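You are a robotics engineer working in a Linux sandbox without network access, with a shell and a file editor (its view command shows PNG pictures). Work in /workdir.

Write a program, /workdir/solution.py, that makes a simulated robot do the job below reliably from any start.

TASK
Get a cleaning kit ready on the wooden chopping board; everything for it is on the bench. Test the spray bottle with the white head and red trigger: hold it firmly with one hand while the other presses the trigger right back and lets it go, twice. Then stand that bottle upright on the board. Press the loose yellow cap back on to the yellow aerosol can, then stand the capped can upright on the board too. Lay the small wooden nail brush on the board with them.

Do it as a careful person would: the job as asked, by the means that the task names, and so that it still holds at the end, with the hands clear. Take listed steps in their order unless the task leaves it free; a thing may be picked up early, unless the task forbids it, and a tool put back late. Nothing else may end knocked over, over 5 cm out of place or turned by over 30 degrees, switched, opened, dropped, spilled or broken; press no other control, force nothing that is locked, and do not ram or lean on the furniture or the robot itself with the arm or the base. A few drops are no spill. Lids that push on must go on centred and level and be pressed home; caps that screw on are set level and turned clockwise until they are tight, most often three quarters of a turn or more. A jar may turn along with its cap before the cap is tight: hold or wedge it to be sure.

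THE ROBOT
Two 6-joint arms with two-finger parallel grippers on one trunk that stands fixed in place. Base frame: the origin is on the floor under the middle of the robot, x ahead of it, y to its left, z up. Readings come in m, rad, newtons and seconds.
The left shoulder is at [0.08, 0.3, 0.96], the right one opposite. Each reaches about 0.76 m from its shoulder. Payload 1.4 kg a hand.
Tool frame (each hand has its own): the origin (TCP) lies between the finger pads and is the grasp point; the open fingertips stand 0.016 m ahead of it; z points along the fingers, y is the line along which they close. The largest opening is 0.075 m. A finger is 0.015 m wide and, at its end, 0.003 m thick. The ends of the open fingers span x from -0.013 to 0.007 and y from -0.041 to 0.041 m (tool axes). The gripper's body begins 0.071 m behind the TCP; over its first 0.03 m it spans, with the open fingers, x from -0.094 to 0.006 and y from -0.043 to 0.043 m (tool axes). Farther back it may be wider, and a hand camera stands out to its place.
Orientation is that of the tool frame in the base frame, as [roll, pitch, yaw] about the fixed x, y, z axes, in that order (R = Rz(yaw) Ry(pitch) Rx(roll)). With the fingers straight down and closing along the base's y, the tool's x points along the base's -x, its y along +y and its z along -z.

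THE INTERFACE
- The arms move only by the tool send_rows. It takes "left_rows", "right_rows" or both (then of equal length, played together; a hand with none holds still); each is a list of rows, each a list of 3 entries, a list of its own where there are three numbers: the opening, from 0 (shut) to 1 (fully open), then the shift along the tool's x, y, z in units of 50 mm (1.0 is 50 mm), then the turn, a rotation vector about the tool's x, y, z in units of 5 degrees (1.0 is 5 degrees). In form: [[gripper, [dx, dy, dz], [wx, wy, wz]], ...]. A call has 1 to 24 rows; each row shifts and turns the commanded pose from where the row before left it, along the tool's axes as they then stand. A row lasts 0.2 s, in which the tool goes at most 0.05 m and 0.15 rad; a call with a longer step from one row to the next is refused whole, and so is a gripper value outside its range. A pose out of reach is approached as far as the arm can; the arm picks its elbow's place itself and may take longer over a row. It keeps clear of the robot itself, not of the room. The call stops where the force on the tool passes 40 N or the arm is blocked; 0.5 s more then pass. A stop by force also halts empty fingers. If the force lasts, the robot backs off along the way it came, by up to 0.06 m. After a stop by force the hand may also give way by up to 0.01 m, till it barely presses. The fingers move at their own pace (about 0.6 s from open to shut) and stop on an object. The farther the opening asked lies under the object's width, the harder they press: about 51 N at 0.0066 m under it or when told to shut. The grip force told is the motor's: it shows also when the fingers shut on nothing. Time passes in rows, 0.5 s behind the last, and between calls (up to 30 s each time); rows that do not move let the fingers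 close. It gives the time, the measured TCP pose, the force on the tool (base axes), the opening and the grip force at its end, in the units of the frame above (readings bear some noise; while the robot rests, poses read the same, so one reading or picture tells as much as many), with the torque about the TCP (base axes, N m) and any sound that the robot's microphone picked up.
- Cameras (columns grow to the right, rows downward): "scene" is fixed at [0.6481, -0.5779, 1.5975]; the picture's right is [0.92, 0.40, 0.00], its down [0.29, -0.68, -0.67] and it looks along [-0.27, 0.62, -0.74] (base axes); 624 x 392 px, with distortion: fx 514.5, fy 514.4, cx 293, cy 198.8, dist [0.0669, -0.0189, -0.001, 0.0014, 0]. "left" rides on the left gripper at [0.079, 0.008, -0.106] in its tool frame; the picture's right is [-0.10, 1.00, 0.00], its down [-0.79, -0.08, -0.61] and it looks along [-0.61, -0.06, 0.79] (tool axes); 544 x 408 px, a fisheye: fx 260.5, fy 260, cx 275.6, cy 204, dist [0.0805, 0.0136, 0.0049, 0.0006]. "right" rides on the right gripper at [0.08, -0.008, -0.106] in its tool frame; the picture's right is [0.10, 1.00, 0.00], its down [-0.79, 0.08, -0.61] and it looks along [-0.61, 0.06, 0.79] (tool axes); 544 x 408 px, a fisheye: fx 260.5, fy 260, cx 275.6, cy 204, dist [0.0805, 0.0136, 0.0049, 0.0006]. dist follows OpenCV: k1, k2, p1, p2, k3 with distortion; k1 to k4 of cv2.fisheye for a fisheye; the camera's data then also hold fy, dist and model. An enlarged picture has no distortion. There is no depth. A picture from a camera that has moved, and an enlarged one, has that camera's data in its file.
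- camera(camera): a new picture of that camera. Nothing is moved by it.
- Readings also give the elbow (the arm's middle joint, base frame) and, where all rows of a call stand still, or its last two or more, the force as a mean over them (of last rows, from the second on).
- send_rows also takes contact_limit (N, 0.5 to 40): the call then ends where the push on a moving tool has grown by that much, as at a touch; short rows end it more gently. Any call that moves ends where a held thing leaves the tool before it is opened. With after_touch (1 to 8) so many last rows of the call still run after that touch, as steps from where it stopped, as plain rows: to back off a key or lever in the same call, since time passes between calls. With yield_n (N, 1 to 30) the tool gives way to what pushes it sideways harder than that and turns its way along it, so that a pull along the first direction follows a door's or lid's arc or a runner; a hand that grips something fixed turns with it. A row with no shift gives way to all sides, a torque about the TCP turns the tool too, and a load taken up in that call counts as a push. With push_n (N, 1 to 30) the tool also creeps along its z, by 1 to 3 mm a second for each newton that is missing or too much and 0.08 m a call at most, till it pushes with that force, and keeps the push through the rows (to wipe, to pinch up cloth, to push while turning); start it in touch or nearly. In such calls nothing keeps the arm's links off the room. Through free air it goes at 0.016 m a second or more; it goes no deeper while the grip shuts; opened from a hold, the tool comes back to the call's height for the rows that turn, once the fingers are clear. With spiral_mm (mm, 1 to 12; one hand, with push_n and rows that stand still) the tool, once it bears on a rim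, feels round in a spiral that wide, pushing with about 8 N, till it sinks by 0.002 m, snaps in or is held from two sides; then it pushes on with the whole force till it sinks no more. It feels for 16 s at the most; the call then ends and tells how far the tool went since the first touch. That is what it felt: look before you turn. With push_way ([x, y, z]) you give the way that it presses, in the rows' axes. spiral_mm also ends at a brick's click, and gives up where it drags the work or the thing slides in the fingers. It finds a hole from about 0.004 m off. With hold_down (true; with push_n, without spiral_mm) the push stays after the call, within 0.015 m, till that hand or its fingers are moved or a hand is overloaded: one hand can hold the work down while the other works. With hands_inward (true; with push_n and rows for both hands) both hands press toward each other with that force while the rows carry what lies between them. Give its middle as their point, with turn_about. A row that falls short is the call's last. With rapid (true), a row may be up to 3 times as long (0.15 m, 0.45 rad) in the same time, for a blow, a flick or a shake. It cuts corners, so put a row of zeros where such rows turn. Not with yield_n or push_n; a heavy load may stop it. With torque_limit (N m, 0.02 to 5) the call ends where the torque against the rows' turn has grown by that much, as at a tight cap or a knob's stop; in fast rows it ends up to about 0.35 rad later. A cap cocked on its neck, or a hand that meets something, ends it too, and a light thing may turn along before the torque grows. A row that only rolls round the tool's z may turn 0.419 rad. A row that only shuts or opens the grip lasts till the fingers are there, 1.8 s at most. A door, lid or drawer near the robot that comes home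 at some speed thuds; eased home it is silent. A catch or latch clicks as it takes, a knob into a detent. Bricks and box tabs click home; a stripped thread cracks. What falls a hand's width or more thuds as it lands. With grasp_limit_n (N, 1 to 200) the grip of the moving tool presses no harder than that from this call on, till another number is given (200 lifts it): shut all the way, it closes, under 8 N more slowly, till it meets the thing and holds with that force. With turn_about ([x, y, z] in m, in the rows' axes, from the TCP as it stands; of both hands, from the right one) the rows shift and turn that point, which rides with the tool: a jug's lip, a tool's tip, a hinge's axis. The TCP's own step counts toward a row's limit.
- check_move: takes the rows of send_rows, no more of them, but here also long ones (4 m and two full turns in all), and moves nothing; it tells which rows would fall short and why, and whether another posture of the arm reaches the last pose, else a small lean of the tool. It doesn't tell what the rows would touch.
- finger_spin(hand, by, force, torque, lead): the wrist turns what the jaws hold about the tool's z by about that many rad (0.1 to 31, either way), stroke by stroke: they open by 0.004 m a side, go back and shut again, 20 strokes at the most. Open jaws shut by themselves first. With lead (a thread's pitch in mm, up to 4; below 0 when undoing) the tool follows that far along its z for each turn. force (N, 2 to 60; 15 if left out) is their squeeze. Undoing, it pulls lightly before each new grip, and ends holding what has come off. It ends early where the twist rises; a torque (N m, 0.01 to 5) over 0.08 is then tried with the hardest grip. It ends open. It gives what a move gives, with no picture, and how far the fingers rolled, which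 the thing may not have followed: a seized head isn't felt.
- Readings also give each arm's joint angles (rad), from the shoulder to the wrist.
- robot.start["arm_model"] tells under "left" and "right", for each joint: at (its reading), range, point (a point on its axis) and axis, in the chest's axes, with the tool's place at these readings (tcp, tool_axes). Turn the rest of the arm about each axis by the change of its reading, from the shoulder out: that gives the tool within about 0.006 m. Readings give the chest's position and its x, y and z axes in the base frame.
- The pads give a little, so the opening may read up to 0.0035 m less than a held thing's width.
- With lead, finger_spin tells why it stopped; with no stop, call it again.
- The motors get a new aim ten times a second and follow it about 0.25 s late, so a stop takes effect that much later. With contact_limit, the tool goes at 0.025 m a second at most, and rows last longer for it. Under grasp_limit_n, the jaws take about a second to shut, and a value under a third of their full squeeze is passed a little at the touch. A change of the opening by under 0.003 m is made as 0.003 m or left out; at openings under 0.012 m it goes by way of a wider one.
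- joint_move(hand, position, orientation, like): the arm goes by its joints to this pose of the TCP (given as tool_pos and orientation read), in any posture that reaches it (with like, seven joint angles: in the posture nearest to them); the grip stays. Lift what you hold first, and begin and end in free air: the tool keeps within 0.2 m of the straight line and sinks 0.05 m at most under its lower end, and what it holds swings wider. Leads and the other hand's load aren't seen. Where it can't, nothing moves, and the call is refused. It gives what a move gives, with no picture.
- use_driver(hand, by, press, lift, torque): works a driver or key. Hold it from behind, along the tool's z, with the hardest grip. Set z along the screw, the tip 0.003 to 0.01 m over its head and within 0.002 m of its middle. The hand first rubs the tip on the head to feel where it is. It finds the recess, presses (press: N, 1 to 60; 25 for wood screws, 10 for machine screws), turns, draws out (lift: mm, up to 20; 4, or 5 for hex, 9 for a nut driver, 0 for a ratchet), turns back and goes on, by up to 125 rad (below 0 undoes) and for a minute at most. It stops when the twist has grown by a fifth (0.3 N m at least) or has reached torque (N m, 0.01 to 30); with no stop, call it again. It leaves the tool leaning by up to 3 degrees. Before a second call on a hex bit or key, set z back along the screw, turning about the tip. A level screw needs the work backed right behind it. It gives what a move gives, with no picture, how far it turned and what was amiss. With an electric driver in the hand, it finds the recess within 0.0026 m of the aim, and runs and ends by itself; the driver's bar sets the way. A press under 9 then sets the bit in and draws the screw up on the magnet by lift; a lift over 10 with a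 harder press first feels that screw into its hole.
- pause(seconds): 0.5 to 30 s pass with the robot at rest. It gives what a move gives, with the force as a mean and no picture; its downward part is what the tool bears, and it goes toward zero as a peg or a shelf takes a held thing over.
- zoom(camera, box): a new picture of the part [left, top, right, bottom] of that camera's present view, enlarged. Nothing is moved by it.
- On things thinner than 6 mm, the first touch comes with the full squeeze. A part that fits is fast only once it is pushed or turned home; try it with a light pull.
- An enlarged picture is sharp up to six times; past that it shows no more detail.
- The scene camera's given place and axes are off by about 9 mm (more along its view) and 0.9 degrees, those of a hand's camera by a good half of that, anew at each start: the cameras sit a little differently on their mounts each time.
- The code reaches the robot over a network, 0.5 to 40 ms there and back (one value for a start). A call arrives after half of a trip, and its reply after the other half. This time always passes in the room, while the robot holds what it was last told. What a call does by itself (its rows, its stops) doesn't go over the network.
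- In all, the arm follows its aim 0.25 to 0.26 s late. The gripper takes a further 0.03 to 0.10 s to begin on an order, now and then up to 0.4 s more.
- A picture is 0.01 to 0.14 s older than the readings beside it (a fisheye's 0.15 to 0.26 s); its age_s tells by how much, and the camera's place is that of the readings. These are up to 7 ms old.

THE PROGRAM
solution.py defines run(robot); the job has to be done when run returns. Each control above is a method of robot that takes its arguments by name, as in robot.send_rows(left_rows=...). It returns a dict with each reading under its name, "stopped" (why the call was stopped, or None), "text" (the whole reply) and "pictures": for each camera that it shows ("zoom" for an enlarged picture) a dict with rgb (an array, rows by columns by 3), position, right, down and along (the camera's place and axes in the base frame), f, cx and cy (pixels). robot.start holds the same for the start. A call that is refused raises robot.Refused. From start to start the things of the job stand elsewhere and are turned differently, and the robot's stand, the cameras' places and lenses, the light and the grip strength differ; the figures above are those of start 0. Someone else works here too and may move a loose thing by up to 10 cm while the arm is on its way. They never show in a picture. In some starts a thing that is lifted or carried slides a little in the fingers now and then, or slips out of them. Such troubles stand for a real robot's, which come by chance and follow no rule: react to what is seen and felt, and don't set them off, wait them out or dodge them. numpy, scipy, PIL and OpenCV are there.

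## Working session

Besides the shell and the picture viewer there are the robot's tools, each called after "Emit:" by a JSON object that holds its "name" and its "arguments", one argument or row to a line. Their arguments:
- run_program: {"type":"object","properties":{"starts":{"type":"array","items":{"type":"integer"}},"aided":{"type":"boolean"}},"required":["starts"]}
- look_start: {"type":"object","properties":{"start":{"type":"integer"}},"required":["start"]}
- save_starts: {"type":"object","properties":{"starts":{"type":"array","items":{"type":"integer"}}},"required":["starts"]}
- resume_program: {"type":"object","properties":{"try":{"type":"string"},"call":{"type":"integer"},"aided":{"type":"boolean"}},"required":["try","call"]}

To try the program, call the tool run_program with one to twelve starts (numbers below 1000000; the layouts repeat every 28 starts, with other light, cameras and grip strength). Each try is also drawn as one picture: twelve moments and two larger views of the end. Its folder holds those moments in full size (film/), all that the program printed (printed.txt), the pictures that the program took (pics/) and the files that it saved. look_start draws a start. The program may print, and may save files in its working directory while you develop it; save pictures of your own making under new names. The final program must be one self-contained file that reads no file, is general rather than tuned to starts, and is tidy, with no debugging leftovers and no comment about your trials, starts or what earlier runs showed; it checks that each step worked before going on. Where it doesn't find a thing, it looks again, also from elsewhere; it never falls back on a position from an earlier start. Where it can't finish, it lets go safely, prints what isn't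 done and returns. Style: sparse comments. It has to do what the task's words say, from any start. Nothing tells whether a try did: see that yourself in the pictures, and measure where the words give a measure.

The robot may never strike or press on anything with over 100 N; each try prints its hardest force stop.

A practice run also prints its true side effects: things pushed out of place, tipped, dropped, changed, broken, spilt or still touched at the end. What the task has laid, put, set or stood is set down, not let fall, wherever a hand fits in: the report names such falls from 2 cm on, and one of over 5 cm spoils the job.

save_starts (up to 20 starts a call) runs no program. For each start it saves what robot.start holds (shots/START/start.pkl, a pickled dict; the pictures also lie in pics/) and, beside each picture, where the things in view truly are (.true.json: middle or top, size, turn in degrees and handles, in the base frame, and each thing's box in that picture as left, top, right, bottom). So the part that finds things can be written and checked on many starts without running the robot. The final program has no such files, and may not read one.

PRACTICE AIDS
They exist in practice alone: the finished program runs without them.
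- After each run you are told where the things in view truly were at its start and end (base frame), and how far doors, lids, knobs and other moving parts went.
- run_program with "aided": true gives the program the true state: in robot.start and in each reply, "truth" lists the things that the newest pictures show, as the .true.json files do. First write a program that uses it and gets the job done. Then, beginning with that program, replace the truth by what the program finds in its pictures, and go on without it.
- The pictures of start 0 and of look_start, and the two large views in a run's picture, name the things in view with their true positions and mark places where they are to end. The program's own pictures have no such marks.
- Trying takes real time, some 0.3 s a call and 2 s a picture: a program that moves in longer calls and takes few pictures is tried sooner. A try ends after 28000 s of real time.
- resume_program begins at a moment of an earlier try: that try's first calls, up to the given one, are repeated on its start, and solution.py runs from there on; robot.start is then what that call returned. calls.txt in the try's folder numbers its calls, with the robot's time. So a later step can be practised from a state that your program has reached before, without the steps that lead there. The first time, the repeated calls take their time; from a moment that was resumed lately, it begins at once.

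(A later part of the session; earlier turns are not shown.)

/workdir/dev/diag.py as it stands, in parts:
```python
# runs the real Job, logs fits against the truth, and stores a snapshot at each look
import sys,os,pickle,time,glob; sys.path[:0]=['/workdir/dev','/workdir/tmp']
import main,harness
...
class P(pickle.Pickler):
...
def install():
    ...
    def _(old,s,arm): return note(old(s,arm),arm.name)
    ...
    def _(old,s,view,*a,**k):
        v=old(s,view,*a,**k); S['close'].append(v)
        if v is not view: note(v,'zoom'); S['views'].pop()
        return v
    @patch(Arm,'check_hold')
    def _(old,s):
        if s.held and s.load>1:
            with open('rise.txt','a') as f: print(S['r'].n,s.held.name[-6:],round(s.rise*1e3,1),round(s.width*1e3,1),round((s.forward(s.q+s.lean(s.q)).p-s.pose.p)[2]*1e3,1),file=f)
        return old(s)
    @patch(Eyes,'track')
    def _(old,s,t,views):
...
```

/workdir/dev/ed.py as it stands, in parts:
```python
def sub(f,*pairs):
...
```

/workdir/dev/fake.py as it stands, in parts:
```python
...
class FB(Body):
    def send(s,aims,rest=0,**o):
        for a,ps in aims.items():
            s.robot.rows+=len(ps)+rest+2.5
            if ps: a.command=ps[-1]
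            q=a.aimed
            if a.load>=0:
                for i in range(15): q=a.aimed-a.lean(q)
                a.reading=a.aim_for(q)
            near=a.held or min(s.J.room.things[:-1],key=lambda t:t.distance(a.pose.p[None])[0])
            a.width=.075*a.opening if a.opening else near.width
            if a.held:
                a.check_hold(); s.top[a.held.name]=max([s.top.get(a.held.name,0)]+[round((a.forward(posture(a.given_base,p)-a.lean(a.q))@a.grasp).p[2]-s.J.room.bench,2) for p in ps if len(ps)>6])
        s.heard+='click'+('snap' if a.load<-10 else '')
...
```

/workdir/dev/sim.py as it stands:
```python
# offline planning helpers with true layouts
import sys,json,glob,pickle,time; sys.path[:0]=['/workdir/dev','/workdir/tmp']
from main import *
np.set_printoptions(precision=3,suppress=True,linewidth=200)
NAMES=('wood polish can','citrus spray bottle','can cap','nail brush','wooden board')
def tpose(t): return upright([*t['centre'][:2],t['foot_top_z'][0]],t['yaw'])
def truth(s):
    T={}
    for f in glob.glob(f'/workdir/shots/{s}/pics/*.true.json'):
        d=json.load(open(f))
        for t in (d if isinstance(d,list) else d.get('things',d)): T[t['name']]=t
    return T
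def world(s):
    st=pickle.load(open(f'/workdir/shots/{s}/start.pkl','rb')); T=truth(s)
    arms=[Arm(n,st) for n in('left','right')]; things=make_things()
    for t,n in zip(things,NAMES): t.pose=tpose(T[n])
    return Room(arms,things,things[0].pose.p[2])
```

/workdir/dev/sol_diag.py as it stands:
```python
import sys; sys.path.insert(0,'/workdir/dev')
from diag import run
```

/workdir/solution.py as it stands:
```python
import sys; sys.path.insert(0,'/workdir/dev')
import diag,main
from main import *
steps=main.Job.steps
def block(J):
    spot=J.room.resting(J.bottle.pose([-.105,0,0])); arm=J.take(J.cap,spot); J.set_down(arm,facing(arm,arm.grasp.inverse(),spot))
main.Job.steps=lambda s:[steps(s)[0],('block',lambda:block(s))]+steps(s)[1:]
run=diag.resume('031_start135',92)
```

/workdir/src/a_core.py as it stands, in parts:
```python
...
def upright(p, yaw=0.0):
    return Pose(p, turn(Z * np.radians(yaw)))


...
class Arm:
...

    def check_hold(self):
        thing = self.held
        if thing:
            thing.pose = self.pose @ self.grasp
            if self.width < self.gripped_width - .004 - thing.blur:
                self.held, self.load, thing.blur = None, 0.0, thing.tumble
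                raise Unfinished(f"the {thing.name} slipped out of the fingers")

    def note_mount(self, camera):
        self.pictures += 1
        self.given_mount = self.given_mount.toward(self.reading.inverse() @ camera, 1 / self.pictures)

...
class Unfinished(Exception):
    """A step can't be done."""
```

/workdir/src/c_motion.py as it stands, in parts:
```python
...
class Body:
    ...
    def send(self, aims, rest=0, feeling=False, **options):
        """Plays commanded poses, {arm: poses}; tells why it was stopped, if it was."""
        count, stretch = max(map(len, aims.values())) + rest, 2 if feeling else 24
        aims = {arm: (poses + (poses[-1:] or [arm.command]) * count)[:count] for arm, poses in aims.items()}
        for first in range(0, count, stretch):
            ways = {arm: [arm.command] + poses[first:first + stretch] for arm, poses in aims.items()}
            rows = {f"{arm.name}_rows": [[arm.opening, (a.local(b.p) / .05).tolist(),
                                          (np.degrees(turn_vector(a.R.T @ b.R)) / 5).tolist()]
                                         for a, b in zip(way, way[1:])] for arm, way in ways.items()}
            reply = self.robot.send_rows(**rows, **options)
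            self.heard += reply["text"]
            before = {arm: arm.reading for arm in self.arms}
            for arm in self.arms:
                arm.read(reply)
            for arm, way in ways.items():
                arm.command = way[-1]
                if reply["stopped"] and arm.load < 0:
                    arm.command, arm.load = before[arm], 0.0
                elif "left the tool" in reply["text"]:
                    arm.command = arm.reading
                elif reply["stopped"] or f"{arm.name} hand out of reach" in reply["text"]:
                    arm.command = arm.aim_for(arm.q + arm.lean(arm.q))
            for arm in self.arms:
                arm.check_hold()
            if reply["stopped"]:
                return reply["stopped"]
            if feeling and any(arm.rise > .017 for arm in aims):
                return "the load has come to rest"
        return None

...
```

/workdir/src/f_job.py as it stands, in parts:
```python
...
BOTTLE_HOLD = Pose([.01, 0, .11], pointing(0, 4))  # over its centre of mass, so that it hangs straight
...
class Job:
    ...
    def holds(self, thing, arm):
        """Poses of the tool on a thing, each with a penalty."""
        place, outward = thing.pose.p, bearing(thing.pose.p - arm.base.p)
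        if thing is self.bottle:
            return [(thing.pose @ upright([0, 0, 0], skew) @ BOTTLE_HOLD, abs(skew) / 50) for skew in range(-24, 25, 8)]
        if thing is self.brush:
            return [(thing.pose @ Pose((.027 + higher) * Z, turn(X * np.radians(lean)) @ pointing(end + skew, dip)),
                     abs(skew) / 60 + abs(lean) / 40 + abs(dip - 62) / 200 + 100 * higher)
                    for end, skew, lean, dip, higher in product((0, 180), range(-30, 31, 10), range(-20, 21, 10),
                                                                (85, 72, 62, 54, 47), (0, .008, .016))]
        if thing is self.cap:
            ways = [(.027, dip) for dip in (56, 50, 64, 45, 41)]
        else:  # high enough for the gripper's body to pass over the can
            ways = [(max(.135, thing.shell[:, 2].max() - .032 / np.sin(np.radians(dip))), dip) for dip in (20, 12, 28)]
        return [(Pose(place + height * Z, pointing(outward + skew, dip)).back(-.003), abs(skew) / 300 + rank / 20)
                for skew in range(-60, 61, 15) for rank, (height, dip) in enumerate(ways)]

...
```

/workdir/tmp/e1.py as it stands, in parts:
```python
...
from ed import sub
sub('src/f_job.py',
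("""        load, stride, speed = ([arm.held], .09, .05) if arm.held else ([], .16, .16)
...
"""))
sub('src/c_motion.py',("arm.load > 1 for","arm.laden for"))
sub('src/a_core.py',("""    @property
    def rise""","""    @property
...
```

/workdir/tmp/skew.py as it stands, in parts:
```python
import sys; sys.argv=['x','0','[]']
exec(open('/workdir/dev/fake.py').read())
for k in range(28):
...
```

```bash
cd /workdir && dev/py dev/slips.py runs/019* runs/020* runs/021* runs/022* runs/023* runs/026* runs/031* runs/046* 2>&1 | cut -c1-260
```

```text
021_start70 bottle@87 +8s [-5 -8 -2] w52 h49 tilt1 | bottle@113 +41s [13 -4 -2] w52 h46 tilt1 | sh can@211 +12s [-5 -4 -3] w55 h40 tilt4
021_start71 sh can@58 +11s [-2 -7 -1] w55 h25 tilt1 | bottle@90 +8s [-3  7 -2] w52 h40 tilt1 | an cap@171 +16s [-2 -7 -2] w55 h219 tilt1 | sh can@227 +16s [-5  9  0] w55 h64 tilt1
021_start72 sh can@51 +6s [-1 -5 -6] w55 h67 tilt1 | sh can@59 +11s [-3 -8  0] w55 h15 tilt1 | bottle@87 +6s [ 0  9 -2] w52 h50 tilt0 | bottle@117 +40s [ 0  8 -6] w52 h43 tilt3
021_start73 bottle@91 +9s [-5 -2 -4] w52 h48 tilt4
021_start75 sh can@221 +16s [ 6  1 -4] w55 h46 tilt1
021_start76 sh can@54 +9s [ 1  9 -1] w55 h32 tilt1 | bottle@86 +8s [ 1 -7  6] w52 h49 tilt1 | bottle@112 +39s [  5  -3 -10] w52 h37 tilt2 | an cap@154 +12s [1 8 0] w55 h252 tilt0
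021_start77 bottle@86 +6s [-3  6 -3] w53 h49 tilt1 | sh can@218 +15s [-5  6 -3] w56 h46 tilt0 |  brush@256 +7s [  4  29 -41] w0 h0 tilt0
021_start79 bottle@86 +8s [ 3 10 -4] w52 h49 tilt1 | bottle@109 +40s [-11  -1   3] w52 h45 tilt1 | sh can@251 +17s [-2  6 -4] w55 h23 tilt0
022_start101 sh can@272 +16s [-1  1 -8] w55 h39 tilt1
022_start104 sh can@54 +8s [ 1 10 -1] w55 h21 tilt1 | bottle@101 +6s [ 0 -7 -3] w53 h18 tilt9 | bottle@105 +10s [-2 -6  6] w53 h56 tilt1
022_start109 sh can@51 +6s [ -7  10 -50] w56 h3 tilt7 | sh can@55 +11s [ -9 -60 -55] w0 h0 tilt0 | sh can@117 +24s [-1 -6 -5] w55 h1 tilt1 | bottle@174 +41s [-4  6 -4] w52 h23 tilt1
022_start85 sh can@243 +20s [-3  7 -3] w55 h22 tilt0
022_start88 sh can@50 +6s [-1  7 -2] w55 h21 tilt1 | bottle@94 +9s [ -2 -14   2] w52 h53 tilt1
022_start89 sh can@54 +9s [ 1 10 -2] w55 h23 tilt1
023_start102 sh can@211 +14s [ 4 -4 -4] w55 h49 tilt1
023_start104 sh can@54 +8s [ 0  8 -7] w55 h17 tilt0 | bottle@91 +9s [  3 -11   0] w53 h54 tilt1 | an cap@157 +12s [1 8 0] w55 h252 tilt1 | sh can@209 +9s [ 1 -7 -3] w55 h27 tilt1
023_start82 bottle@87 +9s [ -3 -11  -1] w53 h55 tilt1
023_start84 sh can@46 +3s [-13  -4 -58] w54 h0 tilt1 | sh can@68 +6s [-1  1 -7] w55 h14 tilt0
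023_start88 sh can@54 +8s [ 1  9 -1] w55 h17 tilt1 | bottle@91 +9s [ -2 -11   3] w52 h54 tilt1 | bottle@116 +39s [ 9 -4 -7] w52 h34 tilt3 | an cap@161 +12s [1 8 1] w55 h249 tilt0
023_start89 sh can@54 +9s [ 0 11  0] w55 h23 tilt0 | bottle@86 +9s [11  1 -1] w52 h53 tilt1 | sh can@203 +9s [ 2 -7 -2] w55 h19 tilt1 | sh can@216 +18s [ 3 -6  1] w55 h22 tilt0
023_start92 sh can@46 +2s [-1  1 -8] w55 h10 tilt1 | bottle@86 +6s [ 2  7 -3] w52 h41 tilt2 |  brush@257 +7s [ -8  64 -51] w0 h1 tilt90
026_start120 bottle@84 +2s [-17  -1 -52] w38 h1 tilt1 | bottle@115 +8s [ 0 11 -4] w52 h53 tilt1 | sh can@244 +18s [-2  7 -4] w55 h46 tilt1
026_start121 sh can@58 +11s [ 3  8 -3] w55 h24 tilt1 | bottle@90 +8s [ 5 -5 -1] w52 h53 tilt1 | sh can@216 +16s [ 5 -8 -1] w55 h48 tilt0
031_start129 sh can@307 +39s [-1  1 -7] w55 h44 tilt0
031_start131 bottle@133 +20s [ 6  2 -3] w52 h44 tilt2 | an cap@196 +8s [ 0  1 -7] w55 h110 tilt2 | sh can@251 +2s [-12   2 -40] w55 h0 tilt1 | sh can@305 +25s [ -5  -3 -33] w54 h0 tilt1
031_start132 sh can@70 +18s [ 0  7 -1] w55 h31 tilt0 | bottle@134 +16s [ 0 -6 -3] w52 h41 tilt1 | bottle@145 +24s [ 2 -6  3] w52 h54 tilt1 | bottle@173 +58s [ 5  3 -5] w52 h38 tilt3
031_start133 bottle@139 +22s [-2  6 -4] w52 h50 tilt1 | sh can@303 +31s [-3  6 -3] w55 h39 tilt1
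031_start134 sh can@48 +3s [ -9  -3 -44] w54 h0 tilt1
031_start135 sh can@76 +21s [ -1   1 -10] w55 h17 tilt1 | bottle@107 +4s [ 109  -54 -117] w17 h-69 tilt90 | bottle@108 +5s [ 0 -1  0] w0 h-69 tilt90
031_start137 bottle@129 +18s [-3  6 -3] w53 h55 tilt1 | sh can@305 +33s [-3  3 -6] w55 h50 tilt2
031_start138 bottle@121 +14s [-4 -6 -1] w52 h48 tilt1 | bottle@159 +57s [ 7  1 -2] w52 h43 tilt3 | sh can@295 +30s [-3 -5 -4] w55 h45 tilt0
031_start139 bottle@179 +57s [-6  3 -4] w52 h48 tilt3 | sh can@324 +34s [-7  1 -2] w55 h43 tilt3
046_start121 sh can@72 +20s [ 0  7 -2] w55 h24 tilt1 | bottle@130 +15s [ 4 -6 -3] w51 h41 tilt0
046_start125 bottle@137 +20s [ 1 -6 -4] w51 h40 tilt1
046_start133 bottle@140 +23s [-4  5 -3] w51 h53 tilt1
046_start135 bottle@106 +4s [-17  -1 -41] w35 h1 tilt0
{'wood polish can': 96, 'citrus spray bottle': 50, 'can cap': 38, 'nail brush': 38}
```

```bash
cd /workdir && cat > tmp/e.py <<'E'
import sys; sys.path.insert(0,'/workdir/dev')
from ed import sub
sub('src/a_core.py',(("    def check_hold(self):","    def note_mount"),'''    def check_hold(self, lost):
        thing = self.held
        if thing:
            thing.pose = self.pose @ self.grasp
            if self.width < self.gripped_width - .004 - thing.blur:
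                if lost or self.width < .6 * thing.width:
                    self.held, self.load, thing.blur = None, 0.0, thing.tumble
                    raise Unfinished(f"the {thing.name} slipped out of the fingers")
                self.gripped_width, thing.doubt = self.width, np.inf
                raise Unfinished(f"the {thing.name} has shifted in the fingers")

'''))
sub('src/c_motion.py',('''            before = {arm: arm.reading for arm in self.arms}
''','''            before, lost = {arm: arm.reading for arm in self.arms}, "left the tool" in reply["text"]
'''),('''elif "left the tool" in reply["text"]:''','elif lost:'),("arm.check_hold()","arm.check_hold(lost)"))
sub('src/f_job.py',('''        if thing is self.bottle:
            return [(thing.pose @ upright([0, 0, 0], skew) @ BOTTLE_HOLD, abs(skew) / 50) for skew in range(-24, 25, 8)]
''','''        if thing is self.bottle:
            return [(thing.pose @ upright([0, 0, 0], skew) @ BOTTLE_HOLD, (skew / 8) ** 2)
                    for skew in np.linspace(-1, 1, 5) * (5 + self.setbacks)]
'''))
sub('dev/diag.py',("def _(old,s):\n        if s.held and s.load>1:","def _(old,s,lost):\n        if s.held and s.load>1:"),("file=f)\n        return old(s)","file=f)\n        return old(s,lost)"))
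sub('dev/fake.py',("a.check_hold()","a.check_hold(False)"))
E
python3 tmp/e.py && dev/py -c "import main" && for m in 0 2; do echo "=== $m"; dev/fk $m | grep -v "ok \[\]" | cut -c1-250; done
```

```text
=== 0
=== 2
13 ok ['no hand can get at the spray bottle.'] [-0.106 -0.09 ] [22, 23, 33] [0.05, 0.26, 0.05, 0.05] 239 s 63 13 (10, 'take', 'right', 1, 39, 40)
14 ok ['the left arm finds no free way.'] [-0.104 -0.192] [24, 20, 24] [0.05, 0.05, 0.25, 0.05] 193 s 49 14 (14, 'take', 'right', 0, 42, 43)
26 ok ['no hand can get at the spray bottle.'] [-0.106 -0.107] [28, 20, 27] [0.05, 0.25, 0.05, 0.05] 240 s 62 14 (6, 'take', 'right', 0, 0, 31)
```

```bash
cd /workdir && for m in 1 3; do echo "=== $m"; dev/fk $m | grep -v "ok \[\]" | cut -c1-250; done
```

```text
=== 1
=== 3
```

```bash
cd /workdir && for m in 6 4; do echo "=== $m"; dev/fk $m | grep -v "ok \[\]" | cut -c1-250; done
```

```text
=== 6
=== 4
25 FAIL stand the can on the board: the right arm finds no free way [('<lambda>', 1134), ('put_on_board', 1399), ('set_down', 1303)] ['the right arm finds no free way.', 'the right arm finds no free way.'] [-0.104 -0.229] [19, -367, -114] [0.03, 0.05
```

```bash
cd /workdir && dev/py dev/fake.py 4 '[25]' v 2>&1 | cut -c1-420 | tail -12
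```

```text
  noway right can from [ 0.513 -0.3    1.028] to [0.618 0.087 1.05 ] dip 20 [ 0.564  0.883  0.74   0.304  0.193 -0.071] 0.21 
     [[0.025, 0.349, 0.618, 0.333, 0.469, 0.173], [0.047, -0.014, 0.238, 0.026, 0.267, 0.403]] [[0.51, -0.3], [0.669, 0.109], [0.572, 0.388], [0.664, 0.189]] 0.855
  noway right can from [ 0.513 -0.3    1.028] to [0.63 0.17 1.05] dip 20 [ 0.535  1.187  0.24   0.7    0.866 -0.442] -0.29 
     [[0.025, 0.349, 0.618, 0.333, 0.469, 0.173], [0.012, 0.035, 0.191, -0.001, 0.232, 0.433]] [[0.51, -0.3], [0.669, 0.109], [0.572, 0.388], [0.664, 0.189]] 0.855
  noway right can from [ 0.513 -0.3    1.028] to [0.629 0.17  1.05 ] dip 20 [ 0.526  1.188  0.24   0.765  0.944 -0.526] -0.29 
     [[0.025, 0.349, 0.618, 0.333, 0.469, 0.173], [0.008, 0.038, 0.197, 0.01, 0.228, 0.434]] [[0.51, -0.3], [0.669, 0.109], [0.572, 0.388], [0.664, 0.189]] 0.855
  noway right can from [ 0.513 -0.3    1.028] to [0.632 0.175 1.05 ] dip 20 [ 0.532  1.191  0.24   0.744  0.925 -0.504] -0.29 
     [[0.025, 0.349, 0.618, 0.333, 0.469, 0.173], [0.007, 0.041, 0.193, 0.008, 0.227, 0.434]] [[0.51, -0.3], [0.669, 0.109], [0.572, 0.388], [0.664, 0.189]] 0.855
  noway right can from [ 0.513 -0.3    1.028] to [0.63  0.168 1.05 ] dip 20 [ 0.824  1.183  0.24   0.627 -0.735  0.336] -0.29 
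     [[0.025, 0.349, 0.618, 0.333, 0.469, 0.173], [0.019, 0.02, 0.199, -0.002, 0.134, 0.431]] [[0.51, -0.3], [0.669, 0.109], [0.572, 0.388], [0.664, 0.189]] 0.855
25 FAIL stand the can on the board: the right arm finds no free way [('<lambda>', 1134), ('put_on_board', 1399), ('set_down', 1303)] ['the right arm finds no free way.', 'the right arm finds no free way.'] [-0.104 -0.229] [19, -367, -114] [0.03, 0.05, 0.27] 154 s 46 25 (13, 'take', 'right', 0, 0, 35)
    [('can', [0.51, -0.3], -95), ('spray bottle', [0.669, 0.109], 30), ('nail brush', [0.572, 0.388], -132), ('board', [0.664, 0.189], -84)] [[0.527, -0.052], [0.637, -0.083], [0.543, -0.153], [0.572, 0.388], [0.616, 0.155]]
```

Emit:
{"name": "resume_program", "arguments": {
  "try": "031_start135",
  "call": 92,
  "aided": true
}}

```text
start 135: the program ran to its end; ended at 384 s after 351 calls; force stops 0; side effects: none; picture: runs/048_start135/film.png
truly, at the start (base frame, m): citrus spray bottle middle [0.611, -0.121, 0.956], turned 1.0 degrees; citrus spray trigger middle [0.595, -0.122, 1.054], turned to -0.0 degrees (shut 0.0, open 19.0); board top [0.573, 0.094, 0.879], turned -78.0 degrees; wood polish can middle [0.498, -0.112, 0.966], turned -96.0 degrees; nail brush middle [0.492, 0.303, 0.874], turned 19.0 degrees; can cap middle [0.526, -0.203, 0.877], turned -89.0 degrees; wooden board middle [0.573, 0.094, 0.868], turned -78.0 degrees; wood polish button middle [0.498, -0.112, 1.085], slid to -0.0 (shut 0.0, open 0.003); bench left drawer middle [0.64, 0.354, 0.732], slid to 0.0 (shut 0.0, open 0.32); wooden spoon middle [0.601, -0.522, 0.864], turned -89.0 degrees; spray head middle [0.622, -0.121, 0.986], turned 1.0 degrees; bench middle drawer middle [0.648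, -0.096, 0.732], slid to 0.0 (shut 0.0, open 0.32); bench right drawer middle [0.655, -0.546, 0.732], slid to 0.0 (shut 0.0, open 0.32); lot card middle [0.794, -0.354, 0.857], turned -100.0 degrees; dinner plate middle [0.819, 0.232, 0.869], turned -89.0 degrees
truly, at the end (base frame, m): citrus spray bottle middle [0.604, 0.086, 0.978], turned 58.0 degrees; citrus spray trigger middle [0.596, 0.072, 1.076], turned to -0.0 degrees (shut 0.0, open 19.0); board top [0.573, 0.094, 0.879], turned -78.0 degrees; wood polish can middle [0.549, 0.006, 0.988], turned -60.0 degrees; nail brush middle [0.54, 0.173, 0.896], turned 14.0 degrees; spray head middle [0.61, 0.096, 1.008], turned 58.0 degrees; can cap middle [0.549, 0.006, 1.102], turned -70.0 degrees; wooden board middle [0.573, 0.094, 0.868], turned -78.0 degrees
truly, parts that move: citrus spray trigger turns from 0 (shut) to 19 (open) degrees: -0 at the start, -0 to 19 on the way, -0 at the end; wood polish button slides from 0 (shut) to 3 (open) mm: -0 at the start, -0 to -0 on the way, -0 at the end; bench left drawer slides from 0 (shut) to 320 (open) mm: 0 at the start, 0 to 0 on the way, 0 at the end; bench middle drawer slides from 0 (shut) to 320 (open) mm: 0 at the start, 0 to 0 on the way, 0 at the end; bench right drawer slides from 0 (shut) to 320 (open) mm: 0 at the start, 0 to 0 on the way, 0 at the end
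e kit with the hands clear 437 379.5
  443 check_kit: | BOARD s0.80 n317 d2.0 m1 e[-0 -0 -0] y-0  (can 0.66/487 tle 0.64/294)
DONE 443 384.0
real 653
```

```bash
cd /workdir && grep -v "^  [0-9]* go<" runs/048_start135/out.txt | cut -c1-150 | head -50; cp dev/sol_diag.py solution.py
```

```text
== block 92 0
  101 take<block: | CAP s0.85 n120 d1.8 m1 e[-1 1 -0]  (can 0.65/154 tle 0.69/345 ush 0.33/29 ard 0.83/247)
  104 take<block: | CAP s0.78 n57 d2.0 m1 e[-1 0 0]  (can 0.63/36 tle 0.39/23 ush 0.57/21 ard 0.81/123)
  111 take<block: | CAP* s0.88 n77 d1.8 m1 e[-1 0 1] tilt 1/1  (can 0.64/105 tle 0.69/264 ush 0.60/24 ard 0.86/251)
  116 set_down<block: | CAP* s0.88 n72 d1.7 m0 e[-1 1 1]  (can 0.49/56 tle 0.62/267 ush 0.52/22 ard 0.87/230)
  125 set_down<block: | CAP s0.83 n120 d1.7 m1 e[-1 0 -0]  (can 0.57/57 tle 0.67/309 ush 0.60/43 ard 0.83/286)
== test the spray bottle 125 115.8
  131 take<make_way<test_bottle: | CAP s0.87 n120 d1.8 m1 e[-1 0 0]  (can 0.40/31 tle 0.62/326 ush 0.44/47 ard 0.87/298)
  134 take<make_way<test_bottle: | CAP s0.71 n58 d1.9 m1 e[-2 0 0]  (can 0.00/0 tle 0.46/21 ush 0.57/21 ard 0.78/109)
  141 take<make_way<test_bottle: | CAP* s0.88 n72 d1.7 m1 e[-2 -0 1] tilt 1/1  (can 0.49/52 tle 0.67/270 ush 0.59/23 ard 0.89/256)
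  146 set_down<make_way<test_bottle: | CAP* s0.87 n76 d1.7 m1 e[-2 0 0]  (can 0.65/144 tle 0.60/265 ush 0.00/0 ard 0.90/241)
  155 set_down<make_way<test_bottle: | CAP s0.83 n120 d1.9 m3 e[-2 0 0]  (can 0.68/287 tle 0.62/334 ush 0.00/0 ard 0.89/276)
  160 take<test_bottle: | SPRAY BOTTLE s0.76 n554 d1.5 m2 e[0 1 -0] y-0  (can 0.44/88 cap 0.74/74 ush 0.00/0 ard 0.88/163)
  163 take<test_bottle: | SPRAY BOTTLE s0.60 n174 d1.6 m2 e[-1 -1 -1] y-1  (can 0.00/0 cap 0.00/0 ush 0.00/0 ard 0.71/38)
  171 take<test_bottle: | SPRAY BOTTLE* s0.63 n390 d1.8 m2 e[-1 1 -1] y0 tilt 1/1  (can 0.61/97 cap 0.55/26 ush 0.00/0 ard 0.85/141)
  196 test_bottle: | SPRAY BOTTLE* s0.66 n368 d1.6 m1 e[2 -1 -1] y-2 tilt 3/3  (can 0.65/118 cap 0.72/60 ush 0.15/12 ard 0.79/95)
  201 test_bottle: | SPRAY BOTTLE* s0.68 n187 d2.3 m2 e[1 -0 0] y1 tilt 4/4  (can 0.00/0 cap 0.00/0 ush 0.00/0 ard 0.00/0)
   !! 205 ['heard: click']
   !! 207 ['heard: click']
== stand the bottle on the board 211 189.6
  215 put_on_board: | BOARD s0.86 n173 d2.3 m1 e[0 0 -1] y-0  (can 0.64/113 cap 0.69/62 ush 0.41/61)
  222 set_down<put_on_board: | SPRAY BOTTLE* s0.66 n406 d1.7 m2 e[2 -1 -0] y-1 tilt 2/1  (can 0.61/104 cap 0.71/62 ush 0.48/49 ard 0.82/159)
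  232 set_down<put_on_board: | SPRAY BOTTLE s0.73 n568 d1.4 m2 e[3 -1 0] y1  (can 0.60/95 cap 0.71/62 ush 0.58/67 ard 0.88/186)
== press the cap on to the can 232 210.1
  241 take<seat_cap<cap_can: | CAP s0.89 n120 d1.9 m1 e[-3 0 1]  (can 0.61/311 tle 0.65/562 ush 0.00/0 ard 0.86/220)
  245 take<seat_cap<cap_can: | CAP s0.78 n50 d1.9 m1 e[-3 -1 0]  (can 0.52/86 tle 0.66/304 ush 0.00/0 ard 0.79/84)
  252 take<seat_cap<cap_can: | CAP* s0.87 n70 d1.7 m1 e[-2 1 1]  (can 0.63/140 tle 0.65/614 ush 0.00/0 ard 0.88/188)
  263 seat_cap<cap_can: | CAN s0.63 n240 d1.8 m1 e[-1 1 0] | CAP* s0.90 n101 d0.8 m1 e[-0 2 -0] tilt 1/0  (tle 0.65/272 ush 0.00/0 ard 0.80/103)
  269 seat_cap<cap_can: | CAN s0.58 n217 d2.0 m0 e[-2 1 0] | CAP* s0.88 n79 d0.9 m1 e[-0 1 -1] tilt 0/1  (tle 0.66/273 ush 0.00/0 ard 0.80/95)
  274 seat_cap<cap_can: | CAN s0.59 n171 d2.1 m1 e[-2 1 1] | CAP* s0.87 n79 d0.8 m2 e[-0 1 -0] tilt 0/1  (tle 0.64/273 ush 0.00/0 ard 0.78/90)
  280 seat_cap<cap_can: | CAN s0.67 n158 d2.1 m1 e[-2 2 1] | CAP* s0.87 n80 d0.8 m2 e[-1 1 1] tilt 0/1  (tle 0.64/269 ush 0.00/0 ard 0.81/89)
  285 seat_cap<cap_can: | CAN s0.55 n179 d2.1 m0 e[-2 1 1] | CAP* s0.88 n80 d0.8 m1 e[-1 1 -0] tilt 0/1  (tle 0.64/273 ush 0.00/0 ard 0.77/92)
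  292 seat_cap<cap_can: | CAN s0.80 n139 d2.2 m0 e[-1 1 1] | CAP s0.90 n120 d0.7 m1 e[-1 1 1]  (tle 0.68/295 ush 0.00/0 ard 0.80/120)
   !! 301 ['heard: snap']
== stand the can on the board 304 271.5
  309 take<put_on_board: | CAN s0.87 n411 d1.9 m2 e[1 1 0]  (tle 0.66/273 ush 0.00/0 ard 0.75/89)
  311 take<put_on_board: | CAN s0.51 n124 d1.7 m1 e[2 1 0]  (tle 0.00/0 ush 0.00/0 ard 0.00/0)
  319 take<put_on_board: | CAN* s0.66 n241 d2.2 m2 e[-0 2 2] tilt 1/0  (tle 0.63/274 ush 0.00/0 ard 0.69/52)
  323 put_on_board: | BOARD s0.92 n169 d2.7 m0 e[-0 0 -0] y-0  (tle 0.56/294 ush 0.46/49)
  363 set_down<put_on_board: | CAN* s0.80 n276 d1.7 m2 e[1 1 -1] tilt 1/0  (tle 0.64/294 ush 0.45/49 ard 0.88/183)
  373 set_down<put_on_board: | CAN s0.79 n406 d1.6 m1 e[2 1 -0]  (tle 0.64/294 ush 0.50/53 ard 0.84/198)
== lay the nail brush on the board 373 322.1
  382 take<put_on_board: | NAIL BRUSH s0.86 n127 d2.1 m2 e[2 -1 -0] y1  (can 0.61/228 tle 0.39/249 ard 0.79/260)
  386 take<put_on_board: | NAIL BRUSH s0.75 n62 d2.3 m2 e[4 -0 -0] y1  (can 0.00/0 tle 0.75/65 ard 0.73/53)
   !! 389 ['stopped in row 5 (left hand): the held thing left the tool; the commanded pose is now the measured one']
Trying again: the nail brush slipped out of the fingers.
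      search nail brush (0.14,) True [-0.003 -0.003 -0.   ] e[1 2 -1] y11
  399 look_for_missing<recover: | NAIL BRUSH s0.80 n142 d0.0 m4 e[1 2 -1] y11  (can 0.64/323 tle 0.67/237 ard 0.83/327)
      search nail brush (0.14,) True [ 0.002 -0.004  0.   ] e[2 -2 -1] y1
  408 take<put_on_board: | NAIL BRUSH s0.81 n125 d0.0 m5 e[2 -2 -1] y1  (can 0.62/221 tle 0.34/153 ard 0.74/265)
```

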